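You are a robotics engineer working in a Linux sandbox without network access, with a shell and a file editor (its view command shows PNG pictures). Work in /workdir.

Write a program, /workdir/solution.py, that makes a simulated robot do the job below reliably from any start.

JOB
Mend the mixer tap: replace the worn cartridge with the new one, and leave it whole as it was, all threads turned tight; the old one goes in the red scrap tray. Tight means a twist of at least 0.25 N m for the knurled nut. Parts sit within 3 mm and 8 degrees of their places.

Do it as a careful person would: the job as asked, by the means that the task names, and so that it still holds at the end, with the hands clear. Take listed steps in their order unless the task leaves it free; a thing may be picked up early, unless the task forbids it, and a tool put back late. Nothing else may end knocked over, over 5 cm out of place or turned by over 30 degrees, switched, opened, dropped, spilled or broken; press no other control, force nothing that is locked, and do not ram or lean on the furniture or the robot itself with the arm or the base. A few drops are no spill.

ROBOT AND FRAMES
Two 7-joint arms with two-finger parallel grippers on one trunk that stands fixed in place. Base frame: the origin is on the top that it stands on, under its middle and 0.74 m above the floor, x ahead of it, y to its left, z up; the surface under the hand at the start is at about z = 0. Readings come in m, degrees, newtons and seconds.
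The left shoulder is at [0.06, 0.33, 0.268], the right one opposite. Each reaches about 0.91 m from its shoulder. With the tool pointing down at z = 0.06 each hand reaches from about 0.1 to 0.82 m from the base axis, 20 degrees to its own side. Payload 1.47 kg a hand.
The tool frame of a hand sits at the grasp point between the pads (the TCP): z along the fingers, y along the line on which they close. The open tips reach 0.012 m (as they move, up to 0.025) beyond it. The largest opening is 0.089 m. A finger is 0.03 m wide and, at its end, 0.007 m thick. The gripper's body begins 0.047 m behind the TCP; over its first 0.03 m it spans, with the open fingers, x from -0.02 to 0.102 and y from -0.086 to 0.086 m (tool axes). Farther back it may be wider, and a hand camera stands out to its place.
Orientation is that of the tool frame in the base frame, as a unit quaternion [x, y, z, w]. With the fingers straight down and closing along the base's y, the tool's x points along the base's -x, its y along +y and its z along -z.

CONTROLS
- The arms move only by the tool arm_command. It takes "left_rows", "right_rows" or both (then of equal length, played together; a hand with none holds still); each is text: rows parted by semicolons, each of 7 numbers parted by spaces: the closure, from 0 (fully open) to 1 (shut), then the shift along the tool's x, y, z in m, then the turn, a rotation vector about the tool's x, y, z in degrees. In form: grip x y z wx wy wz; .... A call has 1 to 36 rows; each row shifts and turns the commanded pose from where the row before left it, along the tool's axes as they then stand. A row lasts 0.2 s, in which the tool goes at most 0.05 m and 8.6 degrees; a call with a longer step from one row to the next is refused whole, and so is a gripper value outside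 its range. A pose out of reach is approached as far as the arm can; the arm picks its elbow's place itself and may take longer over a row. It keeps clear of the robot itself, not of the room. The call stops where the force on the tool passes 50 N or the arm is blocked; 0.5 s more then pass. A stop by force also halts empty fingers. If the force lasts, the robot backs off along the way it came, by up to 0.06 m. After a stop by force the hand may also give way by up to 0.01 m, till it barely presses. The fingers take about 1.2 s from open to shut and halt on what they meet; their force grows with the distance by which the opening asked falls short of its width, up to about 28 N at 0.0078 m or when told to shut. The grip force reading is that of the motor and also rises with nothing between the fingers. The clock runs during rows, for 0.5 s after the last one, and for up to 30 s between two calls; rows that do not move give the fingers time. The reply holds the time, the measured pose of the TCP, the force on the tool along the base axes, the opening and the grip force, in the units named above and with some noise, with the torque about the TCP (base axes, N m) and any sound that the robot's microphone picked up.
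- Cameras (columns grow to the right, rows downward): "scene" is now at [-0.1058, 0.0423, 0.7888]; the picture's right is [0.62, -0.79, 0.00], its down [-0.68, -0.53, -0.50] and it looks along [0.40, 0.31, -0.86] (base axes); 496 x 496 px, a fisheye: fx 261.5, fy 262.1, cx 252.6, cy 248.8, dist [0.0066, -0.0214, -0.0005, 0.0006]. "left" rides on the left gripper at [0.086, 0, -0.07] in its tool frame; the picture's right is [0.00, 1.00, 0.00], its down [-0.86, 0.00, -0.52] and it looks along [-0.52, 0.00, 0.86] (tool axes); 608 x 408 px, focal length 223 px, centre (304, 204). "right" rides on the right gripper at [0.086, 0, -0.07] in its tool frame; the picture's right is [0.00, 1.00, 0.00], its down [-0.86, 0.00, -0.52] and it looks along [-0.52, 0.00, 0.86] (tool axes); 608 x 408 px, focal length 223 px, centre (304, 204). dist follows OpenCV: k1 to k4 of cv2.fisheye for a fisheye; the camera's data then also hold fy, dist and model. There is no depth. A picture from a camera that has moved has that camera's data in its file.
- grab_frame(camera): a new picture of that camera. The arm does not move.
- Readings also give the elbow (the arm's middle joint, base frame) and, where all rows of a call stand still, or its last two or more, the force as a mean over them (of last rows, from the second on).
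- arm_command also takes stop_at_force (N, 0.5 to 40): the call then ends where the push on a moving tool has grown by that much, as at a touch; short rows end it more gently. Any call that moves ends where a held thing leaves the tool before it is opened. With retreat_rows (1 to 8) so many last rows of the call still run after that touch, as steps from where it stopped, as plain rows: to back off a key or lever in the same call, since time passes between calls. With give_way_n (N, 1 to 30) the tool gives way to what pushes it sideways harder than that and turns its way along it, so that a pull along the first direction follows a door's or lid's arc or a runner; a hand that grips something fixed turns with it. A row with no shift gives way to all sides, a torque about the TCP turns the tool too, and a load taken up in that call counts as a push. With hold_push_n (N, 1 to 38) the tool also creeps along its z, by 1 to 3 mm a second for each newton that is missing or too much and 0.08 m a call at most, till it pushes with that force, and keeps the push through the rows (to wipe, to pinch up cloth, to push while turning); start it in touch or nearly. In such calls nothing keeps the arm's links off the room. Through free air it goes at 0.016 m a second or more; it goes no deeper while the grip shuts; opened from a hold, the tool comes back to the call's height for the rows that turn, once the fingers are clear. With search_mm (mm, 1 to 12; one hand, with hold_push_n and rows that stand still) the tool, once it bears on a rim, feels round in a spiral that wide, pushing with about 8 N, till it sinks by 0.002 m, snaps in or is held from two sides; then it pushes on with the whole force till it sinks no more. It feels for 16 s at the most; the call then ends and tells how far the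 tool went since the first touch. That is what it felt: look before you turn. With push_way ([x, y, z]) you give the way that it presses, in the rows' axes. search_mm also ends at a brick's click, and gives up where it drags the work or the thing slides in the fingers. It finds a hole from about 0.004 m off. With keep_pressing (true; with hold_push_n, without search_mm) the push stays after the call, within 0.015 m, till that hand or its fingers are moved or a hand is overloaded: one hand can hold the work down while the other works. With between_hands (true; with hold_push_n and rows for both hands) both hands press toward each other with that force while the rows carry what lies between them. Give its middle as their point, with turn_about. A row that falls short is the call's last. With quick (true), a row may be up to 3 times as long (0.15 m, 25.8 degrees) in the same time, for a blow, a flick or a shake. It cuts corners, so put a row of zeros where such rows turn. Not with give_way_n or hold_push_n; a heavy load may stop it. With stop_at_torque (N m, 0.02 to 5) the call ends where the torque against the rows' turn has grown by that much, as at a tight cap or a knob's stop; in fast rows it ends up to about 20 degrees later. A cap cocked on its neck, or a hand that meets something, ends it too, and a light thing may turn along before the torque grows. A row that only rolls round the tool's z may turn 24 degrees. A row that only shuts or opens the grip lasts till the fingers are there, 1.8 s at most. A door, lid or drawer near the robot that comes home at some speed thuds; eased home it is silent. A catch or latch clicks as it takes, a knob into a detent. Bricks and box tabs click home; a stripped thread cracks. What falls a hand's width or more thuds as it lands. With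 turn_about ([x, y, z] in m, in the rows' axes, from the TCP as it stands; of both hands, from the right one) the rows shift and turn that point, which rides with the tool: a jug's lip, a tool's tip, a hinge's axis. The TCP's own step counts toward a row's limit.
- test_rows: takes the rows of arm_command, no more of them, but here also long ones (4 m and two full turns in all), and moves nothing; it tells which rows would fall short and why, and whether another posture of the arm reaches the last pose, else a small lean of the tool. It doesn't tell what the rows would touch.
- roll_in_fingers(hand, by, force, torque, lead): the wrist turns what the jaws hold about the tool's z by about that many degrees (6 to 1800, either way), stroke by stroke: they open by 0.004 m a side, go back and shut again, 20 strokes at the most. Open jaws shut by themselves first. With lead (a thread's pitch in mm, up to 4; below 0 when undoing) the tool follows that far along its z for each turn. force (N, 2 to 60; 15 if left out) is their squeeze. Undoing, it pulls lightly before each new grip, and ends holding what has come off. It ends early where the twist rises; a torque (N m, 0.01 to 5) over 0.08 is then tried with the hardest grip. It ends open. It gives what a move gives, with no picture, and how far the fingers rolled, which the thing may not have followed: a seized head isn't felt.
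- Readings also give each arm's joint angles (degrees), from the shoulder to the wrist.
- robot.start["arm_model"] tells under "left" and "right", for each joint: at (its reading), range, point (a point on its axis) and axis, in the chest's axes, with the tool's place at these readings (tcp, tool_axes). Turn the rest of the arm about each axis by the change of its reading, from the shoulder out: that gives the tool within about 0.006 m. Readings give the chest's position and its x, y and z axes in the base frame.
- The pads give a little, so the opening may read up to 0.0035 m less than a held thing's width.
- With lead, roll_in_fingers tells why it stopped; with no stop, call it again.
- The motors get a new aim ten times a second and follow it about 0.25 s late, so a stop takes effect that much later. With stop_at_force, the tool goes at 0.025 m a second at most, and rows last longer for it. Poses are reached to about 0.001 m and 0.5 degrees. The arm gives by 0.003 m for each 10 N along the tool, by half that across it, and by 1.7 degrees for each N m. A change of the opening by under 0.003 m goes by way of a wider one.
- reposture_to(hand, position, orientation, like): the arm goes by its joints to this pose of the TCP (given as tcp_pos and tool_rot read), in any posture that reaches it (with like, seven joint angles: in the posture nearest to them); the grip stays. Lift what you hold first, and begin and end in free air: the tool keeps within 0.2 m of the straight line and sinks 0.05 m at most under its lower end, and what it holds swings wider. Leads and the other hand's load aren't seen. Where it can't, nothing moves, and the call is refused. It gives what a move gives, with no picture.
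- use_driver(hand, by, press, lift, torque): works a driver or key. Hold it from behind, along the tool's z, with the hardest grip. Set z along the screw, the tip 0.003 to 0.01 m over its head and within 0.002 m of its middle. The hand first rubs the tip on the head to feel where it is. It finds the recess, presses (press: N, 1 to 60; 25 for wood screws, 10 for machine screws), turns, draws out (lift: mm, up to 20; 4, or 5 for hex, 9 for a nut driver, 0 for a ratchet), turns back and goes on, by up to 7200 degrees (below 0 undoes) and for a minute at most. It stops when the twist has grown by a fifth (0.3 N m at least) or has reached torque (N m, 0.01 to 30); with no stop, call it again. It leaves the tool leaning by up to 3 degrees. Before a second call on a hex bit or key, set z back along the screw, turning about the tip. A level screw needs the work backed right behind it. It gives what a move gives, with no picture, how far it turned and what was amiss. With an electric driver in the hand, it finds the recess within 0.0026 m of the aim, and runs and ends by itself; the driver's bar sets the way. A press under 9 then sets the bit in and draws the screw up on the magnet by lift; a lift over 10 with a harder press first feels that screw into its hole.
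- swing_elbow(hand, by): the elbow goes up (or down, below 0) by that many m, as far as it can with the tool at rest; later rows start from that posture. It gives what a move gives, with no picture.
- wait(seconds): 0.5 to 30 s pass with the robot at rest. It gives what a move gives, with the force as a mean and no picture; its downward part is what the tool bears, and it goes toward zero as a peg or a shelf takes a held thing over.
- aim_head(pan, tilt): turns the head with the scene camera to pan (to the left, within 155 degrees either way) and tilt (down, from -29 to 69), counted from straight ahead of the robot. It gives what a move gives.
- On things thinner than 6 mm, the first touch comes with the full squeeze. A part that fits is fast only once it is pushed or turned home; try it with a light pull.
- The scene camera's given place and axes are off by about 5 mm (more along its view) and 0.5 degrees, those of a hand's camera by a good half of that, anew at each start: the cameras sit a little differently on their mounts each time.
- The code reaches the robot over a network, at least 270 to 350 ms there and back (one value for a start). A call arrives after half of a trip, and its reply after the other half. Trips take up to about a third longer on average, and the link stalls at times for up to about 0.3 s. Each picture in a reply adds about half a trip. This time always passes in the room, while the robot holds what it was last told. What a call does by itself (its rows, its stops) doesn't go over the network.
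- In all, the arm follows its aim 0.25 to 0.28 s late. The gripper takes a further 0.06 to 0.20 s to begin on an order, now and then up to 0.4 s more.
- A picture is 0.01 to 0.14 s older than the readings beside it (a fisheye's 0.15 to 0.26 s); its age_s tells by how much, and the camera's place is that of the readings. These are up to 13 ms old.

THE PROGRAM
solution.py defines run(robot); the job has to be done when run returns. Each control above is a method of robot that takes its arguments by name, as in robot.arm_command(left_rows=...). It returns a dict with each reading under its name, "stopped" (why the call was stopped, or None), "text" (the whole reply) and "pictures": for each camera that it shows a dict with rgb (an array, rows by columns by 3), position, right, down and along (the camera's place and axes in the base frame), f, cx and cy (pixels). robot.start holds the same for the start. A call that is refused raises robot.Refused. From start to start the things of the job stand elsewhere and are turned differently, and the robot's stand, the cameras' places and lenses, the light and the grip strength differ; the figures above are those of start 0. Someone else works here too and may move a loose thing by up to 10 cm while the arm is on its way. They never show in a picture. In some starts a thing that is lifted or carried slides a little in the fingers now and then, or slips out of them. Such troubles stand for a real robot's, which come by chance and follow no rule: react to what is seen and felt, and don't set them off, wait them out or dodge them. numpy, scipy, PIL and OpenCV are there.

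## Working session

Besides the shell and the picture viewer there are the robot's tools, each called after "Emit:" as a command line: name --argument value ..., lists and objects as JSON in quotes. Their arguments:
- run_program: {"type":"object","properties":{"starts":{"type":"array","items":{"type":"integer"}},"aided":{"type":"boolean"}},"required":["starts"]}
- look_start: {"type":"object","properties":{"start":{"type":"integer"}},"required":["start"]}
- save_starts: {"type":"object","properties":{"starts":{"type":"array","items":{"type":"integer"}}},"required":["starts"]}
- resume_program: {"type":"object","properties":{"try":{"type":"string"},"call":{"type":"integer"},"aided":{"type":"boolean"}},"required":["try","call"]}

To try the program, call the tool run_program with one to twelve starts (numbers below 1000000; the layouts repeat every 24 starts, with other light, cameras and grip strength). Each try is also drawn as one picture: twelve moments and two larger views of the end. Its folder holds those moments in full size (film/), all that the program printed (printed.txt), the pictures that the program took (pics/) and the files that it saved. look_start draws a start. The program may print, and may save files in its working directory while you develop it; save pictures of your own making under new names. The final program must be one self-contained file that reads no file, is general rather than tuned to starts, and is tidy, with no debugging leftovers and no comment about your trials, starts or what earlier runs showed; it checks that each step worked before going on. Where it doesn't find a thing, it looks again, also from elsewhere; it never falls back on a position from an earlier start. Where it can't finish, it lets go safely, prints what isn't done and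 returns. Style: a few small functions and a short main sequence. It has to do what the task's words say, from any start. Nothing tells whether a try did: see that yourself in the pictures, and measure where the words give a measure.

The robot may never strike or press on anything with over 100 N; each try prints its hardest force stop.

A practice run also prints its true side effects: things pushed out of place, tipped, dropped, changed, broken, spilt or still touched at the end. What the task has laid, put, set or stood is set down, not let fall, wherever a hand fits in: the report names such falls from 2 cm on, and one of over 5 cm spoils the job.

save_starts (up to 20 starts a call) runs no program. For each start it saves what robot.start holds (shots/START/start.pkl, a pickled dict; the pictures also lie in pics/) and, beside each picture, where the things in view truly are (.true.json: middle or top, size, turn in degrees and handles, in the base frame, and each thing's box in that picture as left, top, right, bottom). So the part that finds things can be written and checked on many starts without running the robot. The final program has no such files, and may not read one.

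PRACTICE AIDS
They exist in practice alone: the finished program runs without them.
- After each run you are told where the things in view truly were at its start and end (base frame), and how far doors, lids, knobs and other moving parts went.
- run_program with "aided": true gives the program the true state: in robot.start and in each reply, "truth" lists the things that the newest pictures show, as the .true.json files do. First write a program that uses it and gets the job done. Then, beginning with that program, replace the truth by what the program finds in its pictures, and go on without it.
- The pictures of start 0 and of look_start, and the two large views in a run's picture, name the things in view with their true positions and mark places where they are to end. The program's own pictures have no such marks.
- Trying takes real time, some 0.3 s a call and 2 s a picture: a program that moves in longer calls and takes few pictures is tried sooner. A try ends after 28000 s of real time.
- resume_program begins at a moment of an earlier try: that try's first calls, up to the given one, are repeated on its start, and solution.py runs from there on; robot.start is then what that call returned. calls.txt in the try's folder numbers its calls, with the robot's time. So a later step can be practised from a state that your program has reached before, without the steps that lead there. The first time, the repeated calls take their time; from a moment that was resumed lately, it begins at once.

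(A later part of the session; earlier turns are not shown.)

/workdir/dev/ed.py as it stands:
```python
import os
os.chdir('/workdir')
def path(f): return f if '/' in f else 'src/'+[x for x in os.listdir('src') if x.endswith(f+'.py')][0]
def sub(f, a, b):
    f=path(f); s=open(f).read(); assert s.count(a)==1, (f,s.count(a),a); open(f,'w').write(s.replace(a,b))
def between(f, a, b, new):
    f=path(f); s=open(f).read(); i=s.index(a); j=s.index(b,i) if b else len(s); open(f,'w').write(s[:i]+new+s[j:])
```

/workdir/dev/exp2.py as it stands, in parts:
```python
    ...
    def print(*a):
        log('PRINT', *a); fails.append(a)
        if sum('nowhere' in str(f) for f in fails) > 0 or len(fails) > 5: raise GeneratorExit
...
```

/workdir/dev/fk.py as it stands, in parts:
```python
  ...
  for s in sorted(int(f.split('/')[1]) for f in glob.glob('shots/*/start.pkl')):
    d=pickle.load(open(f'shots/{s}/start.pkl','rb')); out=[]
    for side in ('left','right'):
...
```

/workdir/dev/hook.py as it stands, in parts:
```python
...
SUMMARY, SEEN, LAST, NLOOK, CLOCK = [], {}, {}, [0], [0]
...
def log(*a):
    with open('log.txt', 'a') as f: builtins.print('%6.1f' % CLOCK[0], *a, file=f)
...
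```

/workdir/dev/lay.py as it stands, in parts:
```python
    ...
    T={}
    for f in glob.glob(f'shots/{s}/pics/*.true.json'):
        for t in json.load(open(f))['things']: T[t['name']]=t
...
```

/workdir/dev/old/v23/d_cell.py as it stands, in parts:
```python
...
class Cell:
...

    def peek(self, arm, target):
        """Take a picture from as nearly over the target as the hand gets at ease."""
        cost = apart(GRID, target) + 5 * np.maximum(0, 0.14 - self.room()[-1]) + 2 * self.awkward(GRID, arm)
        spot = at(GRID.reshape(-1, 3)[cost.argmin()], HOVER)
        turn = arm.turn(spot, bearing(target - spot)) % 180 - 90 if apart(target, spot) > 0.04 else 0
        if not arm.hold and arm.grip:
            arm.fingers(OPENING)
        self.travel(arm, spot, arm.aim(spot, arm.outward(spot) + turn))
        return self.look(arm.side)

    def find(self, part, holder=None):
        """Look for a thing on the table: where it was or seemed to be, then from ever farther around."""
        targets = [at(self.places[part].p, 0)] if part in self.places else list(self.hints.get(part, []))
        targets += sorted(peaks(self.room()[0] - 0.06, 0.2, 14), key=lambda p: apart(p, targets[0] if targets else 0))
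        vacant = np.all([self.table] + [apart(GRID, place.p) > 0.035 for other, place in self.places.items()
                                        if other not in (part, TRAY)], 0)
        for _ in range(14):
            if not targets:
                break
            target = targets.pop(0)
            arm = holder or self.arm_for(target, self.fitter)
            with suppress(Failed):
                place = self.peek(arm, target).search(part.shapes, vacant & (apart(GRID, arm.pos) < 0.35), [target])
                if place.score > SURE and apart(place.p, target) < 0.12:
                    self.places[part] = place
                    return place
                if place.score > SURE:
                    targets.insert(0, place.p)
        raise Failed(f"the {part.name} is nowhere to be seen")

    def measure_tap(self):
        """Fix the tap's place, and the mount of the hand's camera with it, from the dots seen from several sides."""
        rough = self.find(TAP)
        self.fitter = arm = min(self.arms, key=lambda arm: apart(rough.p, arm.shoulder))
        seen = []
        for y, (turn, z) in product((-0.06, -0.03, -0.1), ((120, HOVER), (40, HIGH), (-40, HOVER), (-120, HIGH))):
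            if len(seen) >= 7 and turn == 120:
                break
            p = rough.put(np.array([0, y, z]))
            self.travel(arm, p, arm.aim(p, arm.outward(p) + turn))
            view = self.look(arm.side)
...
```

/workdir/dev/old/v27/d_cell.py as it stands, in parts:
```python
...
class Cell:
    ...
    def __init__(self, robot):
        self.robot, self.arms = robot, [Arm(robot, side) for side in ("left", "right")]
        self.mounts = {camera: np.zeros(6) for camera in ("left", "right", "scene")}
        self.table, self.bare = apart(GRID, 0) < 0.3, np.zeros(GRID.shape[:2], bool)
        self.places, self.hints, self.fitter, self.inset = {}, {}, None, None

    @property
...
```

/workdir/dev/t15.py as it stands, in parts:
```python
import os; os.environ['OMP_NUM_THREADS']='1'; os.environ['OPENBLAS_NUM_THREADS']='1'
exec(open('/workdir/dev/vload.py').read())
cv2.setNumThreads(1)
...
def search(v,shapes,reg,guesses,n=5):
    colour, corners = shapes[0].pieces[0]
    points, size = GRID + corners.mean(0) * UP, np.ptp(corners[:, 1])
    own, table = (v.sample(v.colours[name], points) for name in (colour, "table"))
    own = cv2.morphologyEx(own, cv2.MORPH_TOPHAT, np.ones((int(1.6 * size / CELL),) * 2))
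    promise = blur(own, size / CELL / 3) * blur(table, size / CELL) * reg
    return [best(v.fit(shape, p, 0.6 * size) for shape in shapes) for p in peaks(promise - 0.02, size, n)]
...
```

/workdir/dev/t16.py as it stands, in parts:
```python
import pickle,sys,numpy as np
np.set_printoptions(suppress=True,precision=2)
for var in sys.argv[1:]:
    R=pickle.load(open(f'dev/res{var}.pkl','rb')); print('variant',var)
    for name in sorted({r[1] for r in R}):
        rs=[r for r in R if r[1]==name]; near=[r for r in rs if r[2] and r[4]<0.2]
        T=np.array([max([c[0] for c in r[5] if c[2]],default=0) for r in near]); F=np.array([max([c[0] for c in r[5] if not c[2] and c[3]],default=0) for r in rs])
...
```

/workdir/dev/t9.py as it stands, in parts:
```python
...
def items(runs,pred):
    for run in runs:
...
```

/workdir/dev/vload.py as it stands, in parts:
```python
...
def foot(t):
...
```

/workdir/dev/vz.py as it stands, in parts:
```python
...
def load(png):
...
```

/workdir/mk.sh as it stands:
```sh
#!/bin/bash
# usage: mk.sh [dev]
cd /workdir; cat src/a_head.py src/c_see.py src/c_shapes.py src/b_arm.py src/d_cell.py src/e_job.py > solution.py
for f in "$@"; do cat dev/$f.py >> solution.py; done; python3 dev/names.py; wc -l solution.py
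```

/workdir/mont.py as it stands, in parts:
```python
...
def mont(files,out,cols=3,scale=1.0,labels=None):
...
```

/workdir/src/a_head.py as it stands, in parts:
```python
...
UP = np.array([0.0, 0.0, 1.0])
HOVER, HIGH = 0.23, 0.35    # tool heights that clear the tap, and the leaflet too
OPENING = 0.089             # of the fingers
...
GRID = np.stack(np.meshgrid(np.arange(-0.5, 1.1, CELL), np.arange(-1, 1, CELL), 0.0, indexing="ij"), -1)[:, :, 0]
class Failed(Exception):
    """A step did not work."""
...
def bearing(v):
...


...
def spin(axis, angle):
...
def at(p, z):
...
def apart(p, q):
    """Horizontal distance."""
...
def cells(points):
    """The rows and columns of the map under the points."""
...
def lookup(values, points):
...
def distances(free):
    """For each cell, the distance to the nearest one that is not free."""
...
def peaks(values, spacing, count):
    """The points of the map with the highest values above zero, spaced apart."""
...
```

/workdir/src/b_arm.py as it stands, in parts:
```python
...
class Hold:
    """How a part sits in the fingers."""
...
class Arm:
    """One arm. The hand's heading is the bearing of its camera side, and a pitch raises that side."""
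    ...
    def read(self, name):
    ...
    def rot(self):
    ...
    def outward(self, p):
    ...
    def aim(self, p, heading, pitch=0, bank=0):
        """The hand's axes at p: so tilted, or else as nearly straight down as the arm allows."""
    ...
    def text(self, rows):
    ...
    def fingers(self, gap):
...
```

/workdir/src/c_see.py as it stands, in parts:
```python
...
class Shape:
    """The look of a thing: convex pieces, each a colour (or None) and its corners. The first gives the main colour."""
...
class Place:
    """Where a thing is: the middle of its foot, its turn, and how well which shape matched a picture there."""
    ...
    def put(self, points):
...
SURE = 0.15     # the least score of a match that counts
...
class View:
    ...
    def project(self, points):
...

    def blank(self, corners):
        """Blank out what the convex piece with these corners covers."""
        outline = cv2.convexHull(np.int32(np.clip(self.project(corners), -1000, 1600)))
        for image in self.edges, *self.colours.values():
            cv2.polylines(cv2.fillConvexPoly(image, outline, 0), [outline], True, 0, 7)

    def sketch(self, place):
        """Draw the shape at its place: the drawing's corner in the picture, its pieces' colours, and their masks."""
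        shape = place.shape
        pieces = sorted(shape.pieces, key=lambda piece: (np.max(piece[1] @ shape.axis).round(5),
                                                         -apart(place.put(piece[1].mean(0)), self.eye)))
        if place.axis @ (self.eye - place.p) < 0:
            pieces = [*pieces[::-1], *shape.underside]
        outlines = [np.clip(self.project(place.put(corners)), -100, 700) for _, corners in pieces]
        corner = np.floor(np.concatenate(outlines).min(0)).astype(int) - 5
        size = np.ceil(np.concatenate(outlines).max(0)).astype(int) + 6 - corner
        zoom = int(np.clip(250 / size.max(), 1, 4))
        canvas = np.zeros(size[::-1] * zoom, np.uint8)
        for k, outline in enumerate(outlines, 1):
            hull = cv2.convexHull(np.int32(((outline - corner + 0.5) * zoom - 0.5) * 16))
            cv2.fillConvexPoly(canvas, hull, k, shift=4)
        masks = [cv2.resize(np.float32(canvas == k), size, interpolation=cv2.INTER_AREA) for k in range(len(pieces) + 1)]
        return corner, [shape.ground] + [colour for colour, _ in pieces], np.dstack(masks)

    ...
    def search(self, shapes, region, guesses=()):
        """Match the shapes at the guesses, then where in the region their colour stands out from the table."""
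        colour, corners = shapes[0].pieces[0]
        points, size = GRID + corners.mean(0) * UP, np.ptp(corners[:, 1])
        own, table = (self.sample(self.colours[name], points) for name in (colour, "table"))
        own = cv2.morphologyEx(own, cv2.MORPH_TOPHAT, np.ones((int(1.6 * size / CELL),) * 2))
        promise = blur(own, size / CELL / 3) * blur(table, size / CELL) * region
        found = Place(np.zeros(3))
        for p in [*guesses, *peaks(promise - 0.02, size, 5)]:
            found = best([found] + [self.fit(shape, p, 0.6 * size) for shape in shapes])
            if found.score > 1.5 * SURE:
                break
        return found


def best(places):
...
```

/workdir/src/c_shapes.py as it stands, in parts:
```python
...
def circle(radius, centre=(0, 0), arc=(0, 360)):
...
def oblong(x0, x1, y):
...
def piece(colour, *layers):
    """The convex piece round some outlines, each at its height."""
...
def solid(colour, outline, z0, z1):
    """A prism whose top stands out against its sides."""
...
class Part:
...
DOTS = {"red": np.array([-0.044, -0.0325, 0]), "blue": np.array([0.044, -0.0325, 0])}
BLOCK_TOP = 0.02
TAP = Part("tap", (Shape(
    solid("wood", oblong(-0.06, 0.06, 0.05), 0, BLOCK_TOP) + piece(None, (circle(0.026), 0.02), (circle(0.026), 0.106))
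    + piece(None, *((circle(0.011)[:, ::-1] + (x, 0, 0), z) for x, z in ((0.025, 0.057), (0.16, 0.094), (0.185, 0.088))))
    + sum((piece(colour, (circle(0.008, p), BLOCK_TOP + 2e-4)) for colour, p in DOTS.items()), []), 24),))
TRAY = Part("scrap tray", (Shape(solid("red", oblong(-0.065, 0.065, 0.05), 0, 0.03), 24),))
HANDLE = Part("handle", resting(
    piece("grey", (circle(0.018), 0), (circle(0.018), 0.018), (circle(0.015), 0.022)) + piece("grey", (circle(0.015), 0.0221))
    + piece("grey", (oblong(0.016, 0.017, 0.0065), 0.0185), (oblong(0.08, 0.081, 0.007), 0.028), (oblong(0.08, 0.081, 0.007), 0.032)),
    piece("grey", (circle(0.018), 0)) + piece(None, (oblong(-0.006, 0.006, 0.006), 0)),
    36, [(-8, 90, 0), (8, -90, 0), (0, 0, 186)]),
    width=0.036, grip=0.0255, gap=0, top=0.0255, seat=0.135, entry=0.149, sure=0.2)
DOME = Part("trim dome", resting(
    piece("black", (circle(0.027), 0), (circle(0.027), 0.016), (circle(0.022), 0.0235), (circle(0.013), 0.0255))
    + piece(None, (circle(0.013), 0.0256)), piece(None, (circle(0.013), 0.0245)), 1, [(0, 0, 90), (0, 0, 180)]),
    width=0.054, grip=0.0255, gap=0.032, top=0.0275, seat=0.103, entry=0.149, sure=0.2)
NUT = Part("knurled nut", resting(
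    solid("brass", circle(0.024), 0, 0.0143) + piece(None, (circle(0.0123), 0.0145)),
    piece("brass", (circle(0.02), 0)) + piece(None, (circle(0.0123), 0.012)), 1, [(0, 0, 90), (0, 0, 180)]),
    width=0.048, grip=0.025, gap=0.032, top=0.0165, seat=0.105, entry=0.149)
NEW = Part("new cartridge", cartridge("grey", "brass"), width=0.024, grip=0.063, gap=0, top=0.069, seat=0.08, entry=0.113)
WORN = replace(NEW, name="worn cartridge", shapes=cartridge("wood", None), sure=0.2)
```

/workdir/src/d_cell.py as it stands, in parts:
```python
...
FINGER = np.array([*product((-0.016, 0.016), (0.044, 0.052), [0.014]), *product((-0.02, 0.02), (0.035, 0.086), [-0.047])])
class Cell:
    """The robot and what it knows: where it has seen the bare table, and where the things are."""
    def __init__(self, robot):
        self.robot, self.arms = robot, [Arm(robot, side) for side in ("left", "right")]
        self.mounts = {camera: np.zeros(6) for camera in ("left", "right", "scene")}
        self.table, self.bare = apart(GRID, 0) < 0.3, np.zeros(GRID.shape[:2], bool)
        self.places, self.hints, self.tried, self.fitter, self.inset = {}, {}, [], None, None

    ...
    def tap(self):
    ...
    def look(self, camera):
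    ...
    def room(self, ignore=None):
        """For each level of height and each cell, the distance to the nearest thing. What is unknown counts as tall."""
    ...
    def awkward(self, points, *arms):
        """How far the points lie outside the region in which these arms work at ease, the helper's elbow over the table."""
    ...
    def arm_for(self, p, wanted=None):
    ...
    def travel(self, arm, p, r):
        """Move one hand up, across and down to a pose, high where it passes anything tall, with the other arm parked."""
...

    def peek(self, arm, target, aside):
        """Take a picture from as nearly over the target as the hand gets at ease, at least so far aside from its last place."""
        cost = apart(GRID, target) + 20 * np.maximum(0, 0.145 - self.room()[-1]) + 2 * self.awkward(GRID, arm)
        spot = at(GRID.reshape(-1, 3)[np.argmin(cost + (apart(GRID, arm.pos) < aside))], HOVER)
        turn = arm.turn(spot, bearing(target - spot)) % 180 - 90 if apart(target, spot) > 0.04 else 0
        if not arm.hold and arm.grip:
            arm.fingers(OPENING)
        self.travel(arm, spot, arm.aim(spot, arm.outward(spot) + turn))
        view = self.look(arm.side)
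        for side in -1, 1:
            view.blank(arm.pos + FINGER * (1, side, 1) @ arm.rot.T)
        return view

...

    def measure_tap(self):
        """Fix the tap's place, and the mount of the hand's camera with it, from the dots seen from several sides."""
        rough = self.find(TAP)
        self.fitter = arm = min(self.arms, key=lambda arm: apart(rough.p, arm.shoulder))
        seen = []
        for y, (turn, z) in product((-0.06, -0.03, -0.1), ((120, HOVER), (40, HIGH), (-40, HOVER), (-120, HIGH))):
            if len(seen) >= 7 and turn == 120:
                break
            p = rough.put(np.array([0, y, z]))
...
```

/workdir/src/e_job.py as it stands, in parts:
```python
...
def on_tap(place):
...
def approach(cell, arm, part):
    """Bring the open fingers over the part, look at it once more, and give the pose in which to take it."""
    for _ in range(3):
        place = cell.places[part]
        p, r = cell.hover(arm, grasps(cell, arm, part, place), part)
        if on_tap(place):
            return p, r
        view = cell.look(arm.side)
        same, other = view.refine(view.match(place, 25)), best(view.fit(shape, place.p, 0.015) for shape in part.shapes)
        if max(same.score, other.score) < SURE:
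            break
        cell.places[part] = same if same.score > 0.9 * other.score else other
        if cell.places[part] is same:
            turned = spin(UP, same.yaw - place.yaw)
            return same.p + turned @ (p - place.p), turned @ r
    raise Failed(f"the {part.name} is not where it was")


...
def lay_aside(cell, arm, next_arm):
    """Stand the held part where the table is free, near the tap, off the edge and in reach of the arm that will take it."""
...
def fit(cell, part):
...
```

```bash
cd /workdir && cat /tmp/bash_jobs.1000/e84a12b16b4b/stdout; cat > dev/t17.py <<'E'
import pickle,sys,numpy as np
np.set_printoptions(suppress=True,precision=2)
R=pickle.load(open(f'dev/res{sys.argv[1]}.pkl','rb'))
for r in R:
    for c in r[5]:
        if not c[2] and c[3] and c[0]>float(sys.argv[2]): print('FP',r[0][5:].replace('/data','').replace('_peek.pkl',''),r[1][:9],'%.2f'%c[0],c[1],c[4][:2],c[5][:2],'%.2f'%c[6][0],c[6][1][:5],'true %.2f'%max([c[0] for c in r[5] if c[2]],default=0))
for r in R:
    t=max([c[0] for c in r[5] if c[2]],default=0)
    if r[2] and r[4]<0.2 and t<0.15: print('LOW',r[0][5:].replace('/data','').replace('_peek.pkl',''),r[1][:9],r[3],'%.2f'%r[4],'%.2f'%t)
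E
python3 dev/t17.py 1 0.17
```

```text
variant 0
 knurled nut     n=54 true pct5,10,25,50 [0.19 0.21 0.28 0.41]  miss 0  beaten 0 | false pct50,75,90,100 [0.   0.   0.05 0.07]
 new cartridge   n=63 true pct5,10,25,50 [0.23 0.25 0.29 0.35]  miss 0  beaten 0 | false pct50,75,90,100 [0.04 0.05 0.09 0.14]
 tap handle      n=47 true pct5,10,25,50 [0.   0.11 0.23 0.31]  miss 4  beaten 7 | false pct50,75,90,100 [0.13 0.15 0.17 0.19]
 trim dome       n=60 true pct5,10,25,50 [0.1  0.15 0.31 0.37]  miss 1  beaten 2 | false pct50,75,90,100 [0.05 0.08 0.1  0.16]
 worn cartridge  n=10 true pct5,10,25,50 [0.27 0.27 0.27 0.28]  miss 0  beaten 0 | false pct50,75,90,100 [0.   0.01 0.01 0.06]
variant 1
 knurled nut     n=54 true pct5,10,25,50 [0.19 0.21 0.3  0.42]  miss 0  beaten 0 | false pct50,75,90,100 [0.   0.   0.05 0.08]
 new cartridge   n=63 true pct5,10,25,50 [0.18 0.23 0.28 0.34]  miss 0  beaten 0 | false pct50,75,90,100 [0.04 0.05 0.08 0.14]
 tap handle      n=47 true pct5,10,25,50 [0.12 0.19 0.24 0.32]  miss 1  beaten 3 | false pct50,75,90,100 [0.12 0.15 0.17 0.19]
 trim dome       n=60 true pct5,10,25,50 [0.23 0.25 0.31 0.37]  miss 0  beaten 0 | false pct50,75,90,100 [0.04 0.07 0.1  0.16]
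 worn cartridge  n=10 true pct5,10,25,50 [0.27 0.28 0.29 0.29]  miss 0  beaten 0 | false pct50,75,90,100 [0.   0.08 0.09 0.09]
FP 028_start0/085 tap handl 0.18 2 [ 0.23 -0.12] [0.35 0.19] 0.21 new c true 0.41
FP 028_start10/052 tap handl 0.17 2 [ 0.22 -0.09] [0.2  0.29] 0.19 knurl true 0.44
FP 028_start4/017 tap handl 0.17 1 [ 0.12 -0.26] [ 0.43 -0.06] 0.22 new c true 0.38
FP 028_start10/019 tap handl 0.18 2 [ 0.01 -0.11] [0.23 0.08] 0.11 trim  true 0.37
FP 028_start10/019 tap handl 0.18 2 [ 0.01 -0.11] [0.23 0.08] 0.11 trim  true 0.37
FP 028_start5/021 tap handl 0.19 2 [-0.07  0.33] [0.43 0.08] 0.25 new c true 0.00
FP 028_start0/016 tap handl 0.18 1 [ 0.23 -0.12] [0.35 0.19] 0.26 trim  true 0.39
FP 028_start5/020 tap handl 0.18 1 [0.32 0.14] [ 0.58 -0.33] 0.35 trim  true 0.00
FP 028_start10/049 tap handl 0.18 2 [ 0.18 -0.08] [0.2  0.25] 0.15 knurl true 0.42
FP 028_start10/049 tap handl 0.18 2 [ 0.18 -0.08] [0.2  0.25] 0.16 knurl true 0.42
FP 028_start11/013 tap handl 0.17 1 [-0.03  0.18] [ 0.41 -0.09] 0.18 knurl true 0.20
LOW 028_start0/089 tap handl 90 0.18 0.12
LOW 028_start14/066 tap handl 0 0.13 0.12
LOW 028_start0/088 tap handl 90 0.15 0.09
LOW 028_start0/091 tap handl 90 0.14 0.00
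LOW 028_start14/041 trim dome 19 0.16 0.13
LOW 028_start14/054 trim dome 19 0.16 0.14
LOW 028_start4/037 knurled n 0 0.09 0.14
LOW 028_start14/087 new cartr 0 0.05 0.11
LOW 028_start14/083 new cartr 0 0.17 0.06
LOW 028_start14/086 new cartr 0 0.02 0.14
```

```bash
cd /workdir && grep MOVED runs/028_start17/log.txt | head -3; timeout 570 python3 dev/t15.py 3; python3 dev/t16.py 3; python3 dev/t17.py 3 0.19
```

```text
 190.6 MOVED new cartridge [0.3181 0.1329 0.    ] [0.327 0.101 0.   ]
 190.6 MOVED handle [0.1649 0.1208 0.    ] [0.3371 0.1408 0.    ]
 207.9 MOVED new cartridge [0.3181 0.1329 0.    ] [0.327 0.101 0.   ]
variant 3
 knurled nut     n=54 true pct5,10,25,50 [0.19 0.21 0.3  0.41]  miss 0  beaten 0 | false pct50,75,90,100 [0.05 0.08 0.09 0.12]
 new cartridge   n=63 true pct5,10,25,50 [0.15 0.23 0.29 0.34]  miss 1  beaten 2 | false pct50,75,90,100 [0.05 0.07 0.1  0.14]
 tap handle      n=47 true pct5,10,25,50 [0.   0.15 0.25 0.32]  miss 4  beaten 5 | false pct50,75,90,100 [0.15 0.18 0.19 0.22]
 trim dome       n=60 true pct5,10,25,50 [0.25 0.27 0.31 0.38]  miss 0  beaten 0 | false pct50,75,90,100 [0.09 0.11 0.12 0.16]
 worn cartridge  n=10 true pct5,10,25,50 [0.12 0.24 0.28 0.29]  miss 1  beaten 1 | false pct50,75,90,100 [0.15 0.16 0.16 0.16]
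FP 023_start12/028 tap handl 0.19 2 [-0.13  0.01] [0.24 0.01] 0.01 new c true 0.26
FP 028_start5/021 tap handl 0.19 2 [-0.07  0.33] [0.43 0.08] 0.25 new c true 0.00
FP 028_start20/021 tap handl 0.20 3 [-0.2   0.13] [0.31 0.23] 0.01 new c true 0.32
FP 028_start20/021 tap handl 0.20 3 [-0.2   0.13] [0.31 0.23] 0.01 new c true 0.32
FP 022_start11/028 tap handl 0.19 3 [-0.15  0.05] [0.28 0.03] 0.01 new c true 0.24
FP 022_start11/028 tap handl 0.19 3 [-0.15  0.05] [0.28 0.03] 0.01 new c true 0.24
FP 028_start4/079 tap handl 0.22 3 [-0.07 -0.12] [ 0.28 -0.25] 0.01 new c true 0.24
FP 028_start14/059 tap handl 0.19 3 [-0.02 -0.08] [ 0.2  -0.15] 0.01 new c true 0.42
FP 028_start14/067 tap handl 0.20 3 [-0.03 -0.08] [ 0.19 -0.16] 0.02 new c true 0.19
FP 028_start14/067 tap handl 0.20 3 [-0.03 -0.08] [ 0.19 -0.16] 0.02 new c true 0.19
FP 028_start14/012 tap handl 0.22 3 [-0.2  -0.07] [ 0.18 -0.33] 0.01 new c true 0.32
FP 028_start14/012 tap handl 0.22 3 [-0.2  -0.07] [ 0.18 -0.33] 0.01 new c true 0.32
FP 028_start4/082 tap handl 0.21 3 [-0.07 -0.12] [ 0.28 -0.25] 0.01 new c true 0.50
LOW 028_start0/089 tap handl 90 0.18 0.00
LOW 028_start14/063 tap handl 0 0.12 0.00
LOW 028_start14/066 tap handl 0 0.13 0.00
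LOW 028_start0/088 tap handl 90 0.15 0.09
LOW 028_start0/091 tap handl 90 0.14 0.00
LOW 028_start4/037 knurled n 0 0.09 0.14
LOW 028_start14/087 new cartr 0 0.05 0.11
LOW 028_start14/083 new cartr 0 0.17 0.06
LOW 028_start10/099 new cartr 90 0.09 0.00
LOW 028_start14/086 new cartr 0 0.02 0.14
LOW 026_start30/028 worn cart 0 0.04 0.00
```

```bash
cd /workdir && g() { echo "== $1"; grep -E "HELD|PRINT|SPILT" runs/028_start$1/log.txt | awk -v a=$2 -v b=$3 '$1>=a && $1<=b' | sed 's/  */ /g' | cut -c1-140; }; g 4 378 1000; g 4 1028 1400; g 17 369 720; g 0 244 550; g 14 643 860; g 5 536 770; g 5 1265 1569
```

```text
== 4
 378.4 SPILT knurled nut [ 0.1946 -0.1363 0.214 ]
 427.6 HELD knurled nut in tool [ 7.3 0.6 30.6] centre [ 3.2 0.6 23.7] yaw err 36.0 tilt 180 tilt (60, 0)
 497.9 HELD knurled nut in tool [-1.2 0.4 48.6] centre [-1.4 0.3 16.6] yaw err 90.4 tilt 90 tilt (60, 0)
 534.9 PRINT aside knurled nut: the knurled nut is not where it was
 575.7 HELD knurled nut in tool [ 0.2 -0.1 25. ] centre [ 0.2 -0.2 17. ] yaw err 7.1 tilt 0 tilt (0, 0)
 633.3 SPILT new cartridge [ 0.3002 -0.2044 0.2369]
 658.6 HELD new cartridge in tool [ 0.7 -0.3 63.7] centre [ 0.8 -0.3 28.7] yaw err 0.8 tilt 0 tilt (0, 0)
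 713.8 SPILT trim dome [ 0.2195 -0.1474 0.2261]
 730.4 PRINT aside trim dome: the trim dome is not where it was
 778.0 HELD trim dome in tool [-1.5 -0.2 29.5] centre [-1.6 -0.3 15.5] yaw err 22.0 tilt 179 tilt (60, 0)
 819.8 PRINT aside trim dome: the trim dome is not where it was
 840.1 PRINT aside trim dome: the trim dome is not where it was
 876.1 HELD trim dome in tool [ 7.9 -0.3 29.8] centre [ 0.9 -0.3 17.7] yaw err -87.1 tilt 180 tilt (60, 0)
 930.0 HELD trim dome in tool [12.7 -0.3 51.8] centre [-5. -0.3 21.6] yaw err -84.9 tilt 90 tilt (60, 0)
 979.5 HELD trim dome in tool [ 2.2 -0. 26.1] centre [ 2.3 -0. 12.1] yaw err -134.0 tilt 0 tilt (0, 0)
== 4
1028.5 SPILT handle [ 0.2644 -0.1333 0.2445]
1066.8 HELD handle in tool [ 9.8 -0.3 45.8] centre [ -2.6 -31.7 28.7] yaw err 176.0 tilt 176 tilt (60, 0)
1118.6 HELD handle in tool [-1.2 -4.2 53.9] centre [-32.6 -4.4 29.8] yaw err 0.2 tilt 90 tilt (0, np.float64(55.0))
1171.5 HELD handle in tool [ 1.6 -0.5 24.5] centre [-30. -0.5 7.6] yaw err 0.2 tilt 0 tilt (0, 0)
1239.2 SPILT knurled nut [ 0.2915 -0.2463 0.2154]
1272.0 HELD knurled nut in tool [ 6.7 -0.2 28.3] centre [ 2.7 -0.1 21.4] yaw err 68.0 tilt 180 tilt (60, 0)
1340.6 HELD knurled nut in tool [-1.4 -0.1 50.9] centre [-1.4 0. 17.9] yaw err 91.0 tilt 90 tilt (60, 0)
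1389.9 HELD knurled nut in tool [-0.4 0.1 25.1] centre [-0.3 0. 17.1] yaw err -71.0 tilt 0 tilt (0, 0)
== 17
 369.2 SPILT trim dome [0.19 0.1642 0.2186]
 390.2 PRINT aside trim dome: the trim dome is not where it was
 426.1 HELD trim dome in tool [ 8.2 -0.3 29.1] centre [ 1.2 -0.3 17. ] yaw err -172.1 tilt 180 tilt (60, 0)
 480.4 HELD trim dome in tool [-1.1 -0.3 55.7] centre [-1.1 -0.3 18.7] yaw err 90.4 tilt 90 tilt (60, 0)
 490.6 PRINT aside trim dome: the trim dome slipped from the fingers
 524.8 PRINT aside trim dome: the trim dome is not where it was
 543.9 PRINT aside trim dome: the trim dome is not where it was
 563.9 PRINT aside trim dome: the trim dome is not where it was
 597.0 HELD trim dome in tool [ 7.6 -0.1 28.9] centre [ 0.5 -0.2 16.8] yaw err 102.1 tilt 180 tilt (60, 0)
 650.9 HELD trim dome in tool [-2. -0.3 52.4] centre [-1.9 -0.5 17.4] yaw err 89.8 tilt 90 tilt (60, 0)
 699.3 HELD trim dome in tool [ 1.3 0.3 29.2] centre [ 1.3 0.2 14.2] yaw err -13.0 tilt 0 tilt (0, 0)
== 0
 244.8 SPILT trim dome [0.47 0.0603 0.2252]
 314.6 HELD trim dome in tool [-3.2 0.1 30.4] centre [-3.2 0. 16.4] yaw err 30.0 tilt 180 tilt (60, 0)
 385.1 HELD trim dome in tool [ 7.5 0.5 31.3] centre [ 0.5 0.4 19.2] yaw err 166.0 tilt 179 tilt (60, 0)
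 439.5 HELD trim dome in tool [16.1 0.5 52.3] centre [-2.9 0.5 19.4] yaw err 89.6 tilt 90 tilt (60, 0)
 490.6 HELD trim dome in tool [-1.3 0. 26.3] centre [-1.4 0.1 12.3] yaw err -64.1 tilt 0 tilt (0, 0)
 496.3 PRINT aside trim dome: the trim dome slipped from the fingers
 529.4 HELD trim dome in tool [ 2. 0.1 25.3] centre [ 2. 0.2 11.3] yaw err -180.0 tilt 0 tilt (0, 0)
== 14
 643.2 SPILT trim dome [ 0.2328 -0.0811 0.2456]
 667.1 PRINT aside trim dome: the fingers met something beside the trim dome
 727.2 PRINT aside trim dome: the trim dome is not where it was
 777.9 PRINT aside trim dome: the trim dome is not where it was
 837.5 HELD trim dome in tool [ 7.2 1. 27.5] centre [7.2 1. 2.5] yaw err -172.0 tilt 19 tilt (0, 0)
== 5
 536.2 SPILT knurled nut [ 0.2005 -0.1323 0.2381]
 570.2 HELD knurled nut in tool [-0.9 0.2 29.3] centre [-0.8 0.2 21.3] yaw err -97.0 tilt 180 tilt (60, 0)
 633.2 HELD knurled nut in tool [ 5.6 -0.4 29.3] centre [ 1.6 -0.3 22.4] yaw err -31.0 tilt 180 tilt (60, 0)
 689.5 HELD knurled nut in tool [-1.6 -0.3 42.3] centre [-1.6 -0.2 18.3] yaw err -89.8 tilt 90 tilt (60, 0)
 739.7 HELD knurled nut in tool [ 0.1 -0.2 25.9] centre [ 0.1 -0.1 17.9] yaw err -154.0 tilt 0 tilt (0, 0)
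== 5
1265.5 SPILT new cartridge [ 0.2252 -0.1672 0.2498]
1302.5 HELD new cartridge in tool [11.9 2.9 42.3] centre [14.2 -0.5 18.6] yaw err -90.7 tilt 90 tilt (60, 0)
1366.6 HELD new cartridge in tool [-5.3 -0.3 47.7] centre [-17.2 -0.2 26.9] yaw err -91.0 tilt 90 tilt (-30, 0)
1424.6 HELD new cartridge in tool [15.3 -0.2 41.4] centre [15.2 -0.2 17.4] yaw err -91.0 tilt 90 tilt (60, 0)
1488.2 HELD new cartridge in tool [-0.4 -1. 63.5] centre [-0.5 -0.8 28.5] yaw err -2.0 tilt 0 tilt (0, 0)
1494.8 PRINT aside new cartridge: the new cartridge slipped from the fingers
1535.7 HELD new cartridge in tool [-1. -0. 62.8] centre [-1.1 -0.2 27.8] yaw err -0.2 tilt 0 tilt (0, 0)
```

```bash
cd /workdir && cat > /tmp/e.py <<'E'
exec(open('/workdir/dev/ed.py').read())
between('see','    def blank(self','    def sketch','''    def blank(self, corners):
        """Paint over what the convex piece with these corners covers, as bare table."""
        outline = cv2.convexHull(np.int32(np.clip(self.project(corners), -1000, 1600)))
        for name, image in {"edges": self.edges, **self.colours}.items():
            paint = int(name == "table")
            cv2.polylines(cv2.fillConvexPoly(image, outline, paint), [outline], True, paint, 3)

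''')
sub('see','''            found = best([found] + [self.fit(shape, p, 0.6 * size) for shape in shapes])
''','''            fits = (self.fit(shape, p, 0.6 * size) for shape in shapes)
            found = best([found, *(place for place in fits if lookup(region, place.p))])
''')
sub('shapes','''    + piece(None, *((circle(0.011)''','''    + piece(None, (oblong(-0.086, 0.086, 0.014), 0.004)) + piece(None, *((circle(0.011)''')
between('cell','    def peek(self','    def measure_tap','''    def peek(self, arm, target):
        """Take a picture from as nearly over the target as the hand gets at ease, from a spot not yet used in this search."""
        cost = apart(GRID, target) + 20 * np.maximum(0, 0.145 - self.room()[-1]) + 2 * self.awkward(GRID, arm)
        spot = at(GRID.reshape(-1, 3)[np.argmin(cost + sum(apart(GRID, spot) < 0.06 for spot in self.spots))], HOVER)
        self.spots.append(spot)
        turn = arm.turn(spot, bearing(target - spot)) % 180 - 90 if apart(target, spot) > 0.04 else 0
        if not arm.hold and arm.grip:
            arm.fingers(OPENING)
        self.travel(arm, spot, arm.aim(spot, arm.outward(spot) + turn))
        view = self.look(arm.side)
        for side in -1, 1:
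            view.blank(arm.pos + FINGER * (1, side, 1) @ arm.rot.T)
        return view

    def sight(self, part, arm, target):
        """The best match of a thing around the target, with the other known things painted over."""
        view = self.peek(arm, target)
        for other, place in self.places.items():
            loose = other is not TAP and not on_tap(place)
            if other not in (part, TRAY) and (not loose or (place := view.fit(place.shape, place.p, 0.04)).score > other.sure):
                for colour, corners in place.shape.pieces:
                    view.blank(place.put(corners))
        return view.search(part.shapes, self.table & (apart(GRID, arm.pos) < 0.35), [target])

    def find(self, part, holder=None):
        """Look for a thing where it was or seemed to be, then ever farther around. A new place has to be seen twice."""
        known = [at(self.places[part].p, 0)] if part in self.places else []
        targets, seen = known or list(self.hints.get(part, [])), list(known)
        targets += sorted(peaks(self.room()[0] - 0.06, 0.18, 24), key=lambda p: apart(p, targets[0] if targets else 0))
        for target in targets[:10 if seen else 20]:
            arm = holder or self.arm_for(targets[0] if part in self.places else target, self.fitter)
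            with suppress(Failed):
                for _ in range(2):
                    place = self.sight(part, arm, target)
                    if place.score < part.sure:
                        break
                    if any(apart(p, place.p) < 0.02 for p in seen):
                        self.places[part], self.spots = place, []
                        return place
                    seen.append(target := place.p)
        raise Failed(f"the {part.name} is nowhere to be seen")

''')
sub('cell','''self.places, self.hints, self.tried, self.fitter, self.inset = {}, {}, [], None, None''','''self.places, self.hints, self.fitter, self.inset = {}, {}, None, None
        self.tried, self.spots = [], []''')
sub('job','if max(same.score, other.score) < SURE:','if max(same.score, other.score) < 0.6 * SURE:')
E
python3 /tmp/e.py; grep -n "tabs\|0.086, 0.086" src/c_shapes.py
cat > dev/exp3.py <<'E'

# ======== experiment: the real job, with parts let fall at random moments of the carrying
RNG, PLAN = [None], {}
_pick, _call = pick, Arm.call
def pick(cell, arm, part):
    PLAN.clear(); PLAN['armed'] = RNG[0].random() < RATE and COUNT[0] < MOST; PLAN['at'] = RNG[0].uniform(0.004, 0.5); PLAN['tap'] = cell.tap.p
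    return _pick(cell, arm, part)
def call(self, control, **k):
    key = self.side + '_rows'
    if self.hold and PLAN.get('armed') and control in ('arm_command', 'reposture_to') and 'hold_push_n' not in k:
        if control == 'arm_command':
            rows = k[key].split(';'); steps = np.cumsum([np.linalg.norm(np.array(r.split(), float)[1:4]) for r in rows])
            far = steps[-1] * (steps[-1] > 0.02)
        else: far = 0.5 * np.linalg.norm(self.pos - k['position'])
        if PLAN['at'] < far:
            if control == 'arm_command': _call(self, control, **{**k, key: ';'.join(rows[:int(np.searchsorted(steps, PLAN['at'])) + 1])})
            else:
                self.robot.arm_command(**self.text(self.rows(self.pos + (np.array(k['position']) - self.pos) * PLAN['at'] / far, self.rot, 0.035)))
            PLAN['armed'] = False; COUNT[0] += 1; g = 1 - (self.read('width') + 0.008) / OPENING
            self.robot.arm_command(**{key: '%f 0 0 0 0 0 0; %f 0 0 0 0 0 0; %f 0 0 0 0 0 0' % (g, g, g)})
            return _call(self, 'arm_command', **{key: '1 0 0 0 0 0 0'})
        PLAN['at'] -= far
    return _call(self, control, **k)
Arm.call = call
RATE, MOST, COUNT = 0.45, 4, [0]
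def print(*a):
    log('PRINT', *a); s = ' '.join(map(str, a))
    SUMMARY.append('%d:' % CLOCK[0] + (s.split(':')[0].replace('cartridge', '') + '!' if 'slipped' in s else s.split(': ')[-1][:60]))
    if sum('nowhere' in s for s in SUMMARY) >= 2 or len(SUMMARY) > 16: raise KeyboardInterrupt
_run0 = _run
def _run(robot):
    RNG[0] = np.random.default_rng(int(robot.start['pictures']['scene']['rgb'].sum())); _run0(robot)
E
sed -n '/^def lay_aside/,/^def take/p' src/e_job.py
```

```text
61:    + piece(None, (oblong(-0.086, 0.086, 0.014), 0.004)) + piece(None, *((circle(0.011)[:, ::-1] + (x, 0, 0), z) for x, z in ((0.025, 0.057), (0.16, 0.094), (0.185, 0.088))))
def lay_aside(cell, arm, next_arm):
    """Stand the held part where the table is free, near the tap, off the edge and in reach of the arm that will take it."""
    room, size = cell.room(), max(apart(corners, 0).max() for _, corners in arm.hold.part.shapes[0].pieces)
    merit = (2 + 8 * np.minimum(room[0], size + 0.045) + 4 * np.minimum(room[4], 0.12) + np.minimum(cell.inset, 0.22)
             - apart(GRID, cell.tap.p) - 5 * cell.awkward(GRID, arm, next_arm))
    set_down(cell, arm, peaks(merit, 0.08, 8))


def take(cell, part, wanted):
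```

```bash
cd /workdir && cat > /tmp/e.py <<'E'
exec(open('/workdir/dev/ed.py').read())
between('shapes','TAP = Part(','TRAY = Part','''TAP = Part("tap", (Shape(
    solid("wood", oblong(-0.06, 0.06, 0.05), 0, BLOCK_TOP) + piece(None, (circle(0.026), 0.02), (circle(0.026), 0.106))
    + piece(None, (oblong(-0.086, -0.06, 0.014), 0.004)) + piece(None, (oblong(0.06, 0.086, 0.014), 0.004))
    + piece(None, *((circle(0.011)[:, ::-1] + (x, 0, 0), z) for x, z in ((0.025, 0.057), (0.16, 0.094), (0.185, 0.088))))
    + sum((piece(colour, (circle(0.008, p), BLOCK_TOP + 2e-4)) for colour, p in DOTS.items()), []), 24),))
''')
sub('cell','''                for colour, corners in place.shape.pieces:
                    view.blank(place.put(corners))
        return''','''                for colour, corners in place.shape.pieces:
                    if colour != "wood" or part is WORN:
                        view.blank(place.put(corners))
        view.colours["table"] = np.maximum(view.colours["table"], view.colours["wood"] * (part in (HANDLE, DOME, NUT)))
        return''')
between('job','    merit = (2 + 8','    set_down(cell, arm, peaks','''    merit = (2 + 6 * np.minimum(room[0], size + 0.045) + 1.5 * np.minimum(room[0], 0.13) + 4 * np.minimum(room[4], 0.12)
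             + 1.5 * np.minimum(room[-1], 0.22) + 2 * np.minimum(cell.inset, 0.25)
             - apart(GRID, cell.tap.p) - 8 * cell.awkward(GRID, arm, next_arm))
''')
E
python3 /tmp/e.py; cat > dev/t18.py <<'E'
exec(open('/workdir/dev/vload.py').read())
import types
ims=[]
for s in (0,1,4,5,8,10,11,12,14,17,20,16):
    st=pickle.load(open(f'shots/{s}/start.pkl','rb')); T={}
    for f in glob.glob(f'shots/{s}/pics/*.true.json'):
        j=json.load(open(f)); 
        for t in (j if isinstance(j,list) else j.get('things',j.get('truth'))): T[t['name']]=t
    taps={0:(.58,.065,180),1:(.58,.065,180),4:(.165,-.18,90),16:(.165,-.18,90),5:(.251,-.202,-45),8:(.251,-.202,-45),10:(.115,.07,90),11:(.235,-.12,-90),12:(.235,-.12,-90),14:(.115,-.13,90),17:(.165,.12,90),20:(.185,.03,-90)}[s]
    tap=Place(at(taps,0),taps[2],TAP.shapes[0])
    c=Cell(types.SimpleNamespace(start=st)); q=(GRID-tap.p)@spin(UP,tap.yaw)
    c.table=(q[...,0]>-0.61)&(q[...,0]<0.67)&(q[...,1]>-0.32)&(q[...,1]<0.57); c.inset=distances(c.table)-distances(~c.table)
    for ft,rad in ((0,0,0),0.08),((0.06,0.33,0),0.06),((0.06,-0.33,0),0.06): c.table&=apart(GRID,ft)>rad
    c.bare=c.table.copy(); c.places[TAP]=tap
    lf=T.get('leaflet'); lp=Place(at(lf['centre'],0),lf['yaw']) if lf else Place(tap.put(np.array([0.05,0.31,0])),tap.yaw)
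    l=(GRID-lp.p)@spin(UP,lp.yaw); c.bare&=~((abs(l[...,0])<0.215)&(abs(l[...,1])<0.1))
    if 'new cartridge' in T: c.places[NEW]=foot(T['new cartridge'])
    c.fitter=arm=min(c.arms,key=lambda a:apart(tap.p,a.shoulder)); out=[]
    for part in HANDLE,DOME,NUT:
        arm.hold=Hold(part,0,(0,0),0,True)
        def set_down(cell,arm,spots): cell.places[part]=Place(spots[0],arm.outward(spots[0]),part.shapes[0]); out.append(spots[0])
        lay_aside(c,arm,arm)
    r=c.room(); im=np.uint8(np.clip(np.dstack([r[0],r[4],r[-1]])*1200+60*(r[0]>0)[...,None],0,255))
    im[c.awkward(GRID,arm)>0]//=2
    for k,p in enumerate(out): cv2.circle(im,tuple(map(int,cells(p)[::-1])),4,[(0,0,255),(0,0,0),(0,255,255)][k],-1)
    print(s,[('%.2f %.2f'%(apart(p,tap.p),lookup(c.inset,p))) for p in out])
    ims.append(np.ascontiguousarray(im[::-1,::-1]))
mont(ims,'v/m.png',4,1.2,[str(s) for s in (0,1,4,5,8,10,11,12,14,17,20,16)])
E
python3 dev/t18.py
```

```text
0 ['0.30 0.25', '0.20 0.19', '0.15 0.19']
1 ['0.30 0.25', '0.20 0.19', '0.14 0.19']
4 ['0.21 0.19', '0.37 0.25', '0.14 0.20']
5 ['0.29 0.25', '0.20 0.19', '0.34 0.32']
8 ['0.30 0.25', '0.29 0.39', '0.20 0.19']
10 ['0.21 0.17', '0.15 0.19', '0.15 0.18']
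11 ['0.21 0.35', '0.30 0.38', '0.32 0.36']
12 ['0.22 0.33', '0.30 0.39', '0.20 0.44']
14 ['0.21 0.19', '0.15 0.18', '0.15 0.19']
17 ['0.22 0.25', '0.15 0.22', '0.21 0.19']
20 ['0.37 0.28', '0.14 0.44', '0.14 0.39']
16 ['0.21 0.19', '0.37 0.25', '0.15 0.19']
```

View /workdir/v/m.png

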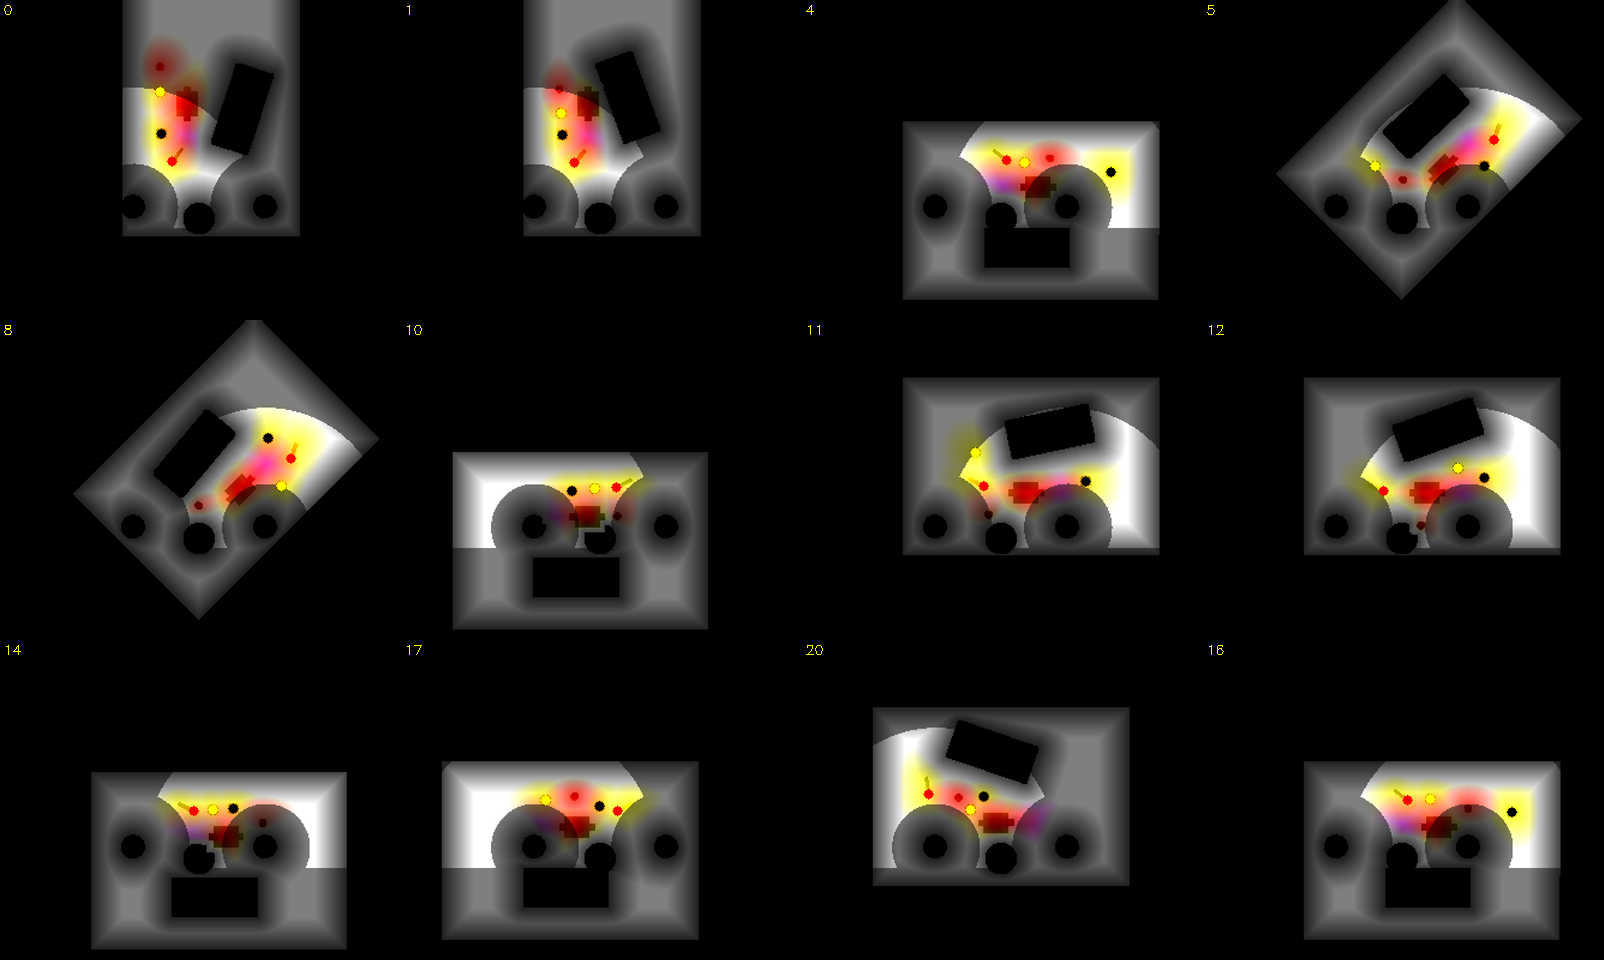

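```bash
cd /workdir && ./mk.sh hook exp3
```

```text
unused: ['b_survey_search']
1152 solution.py
```

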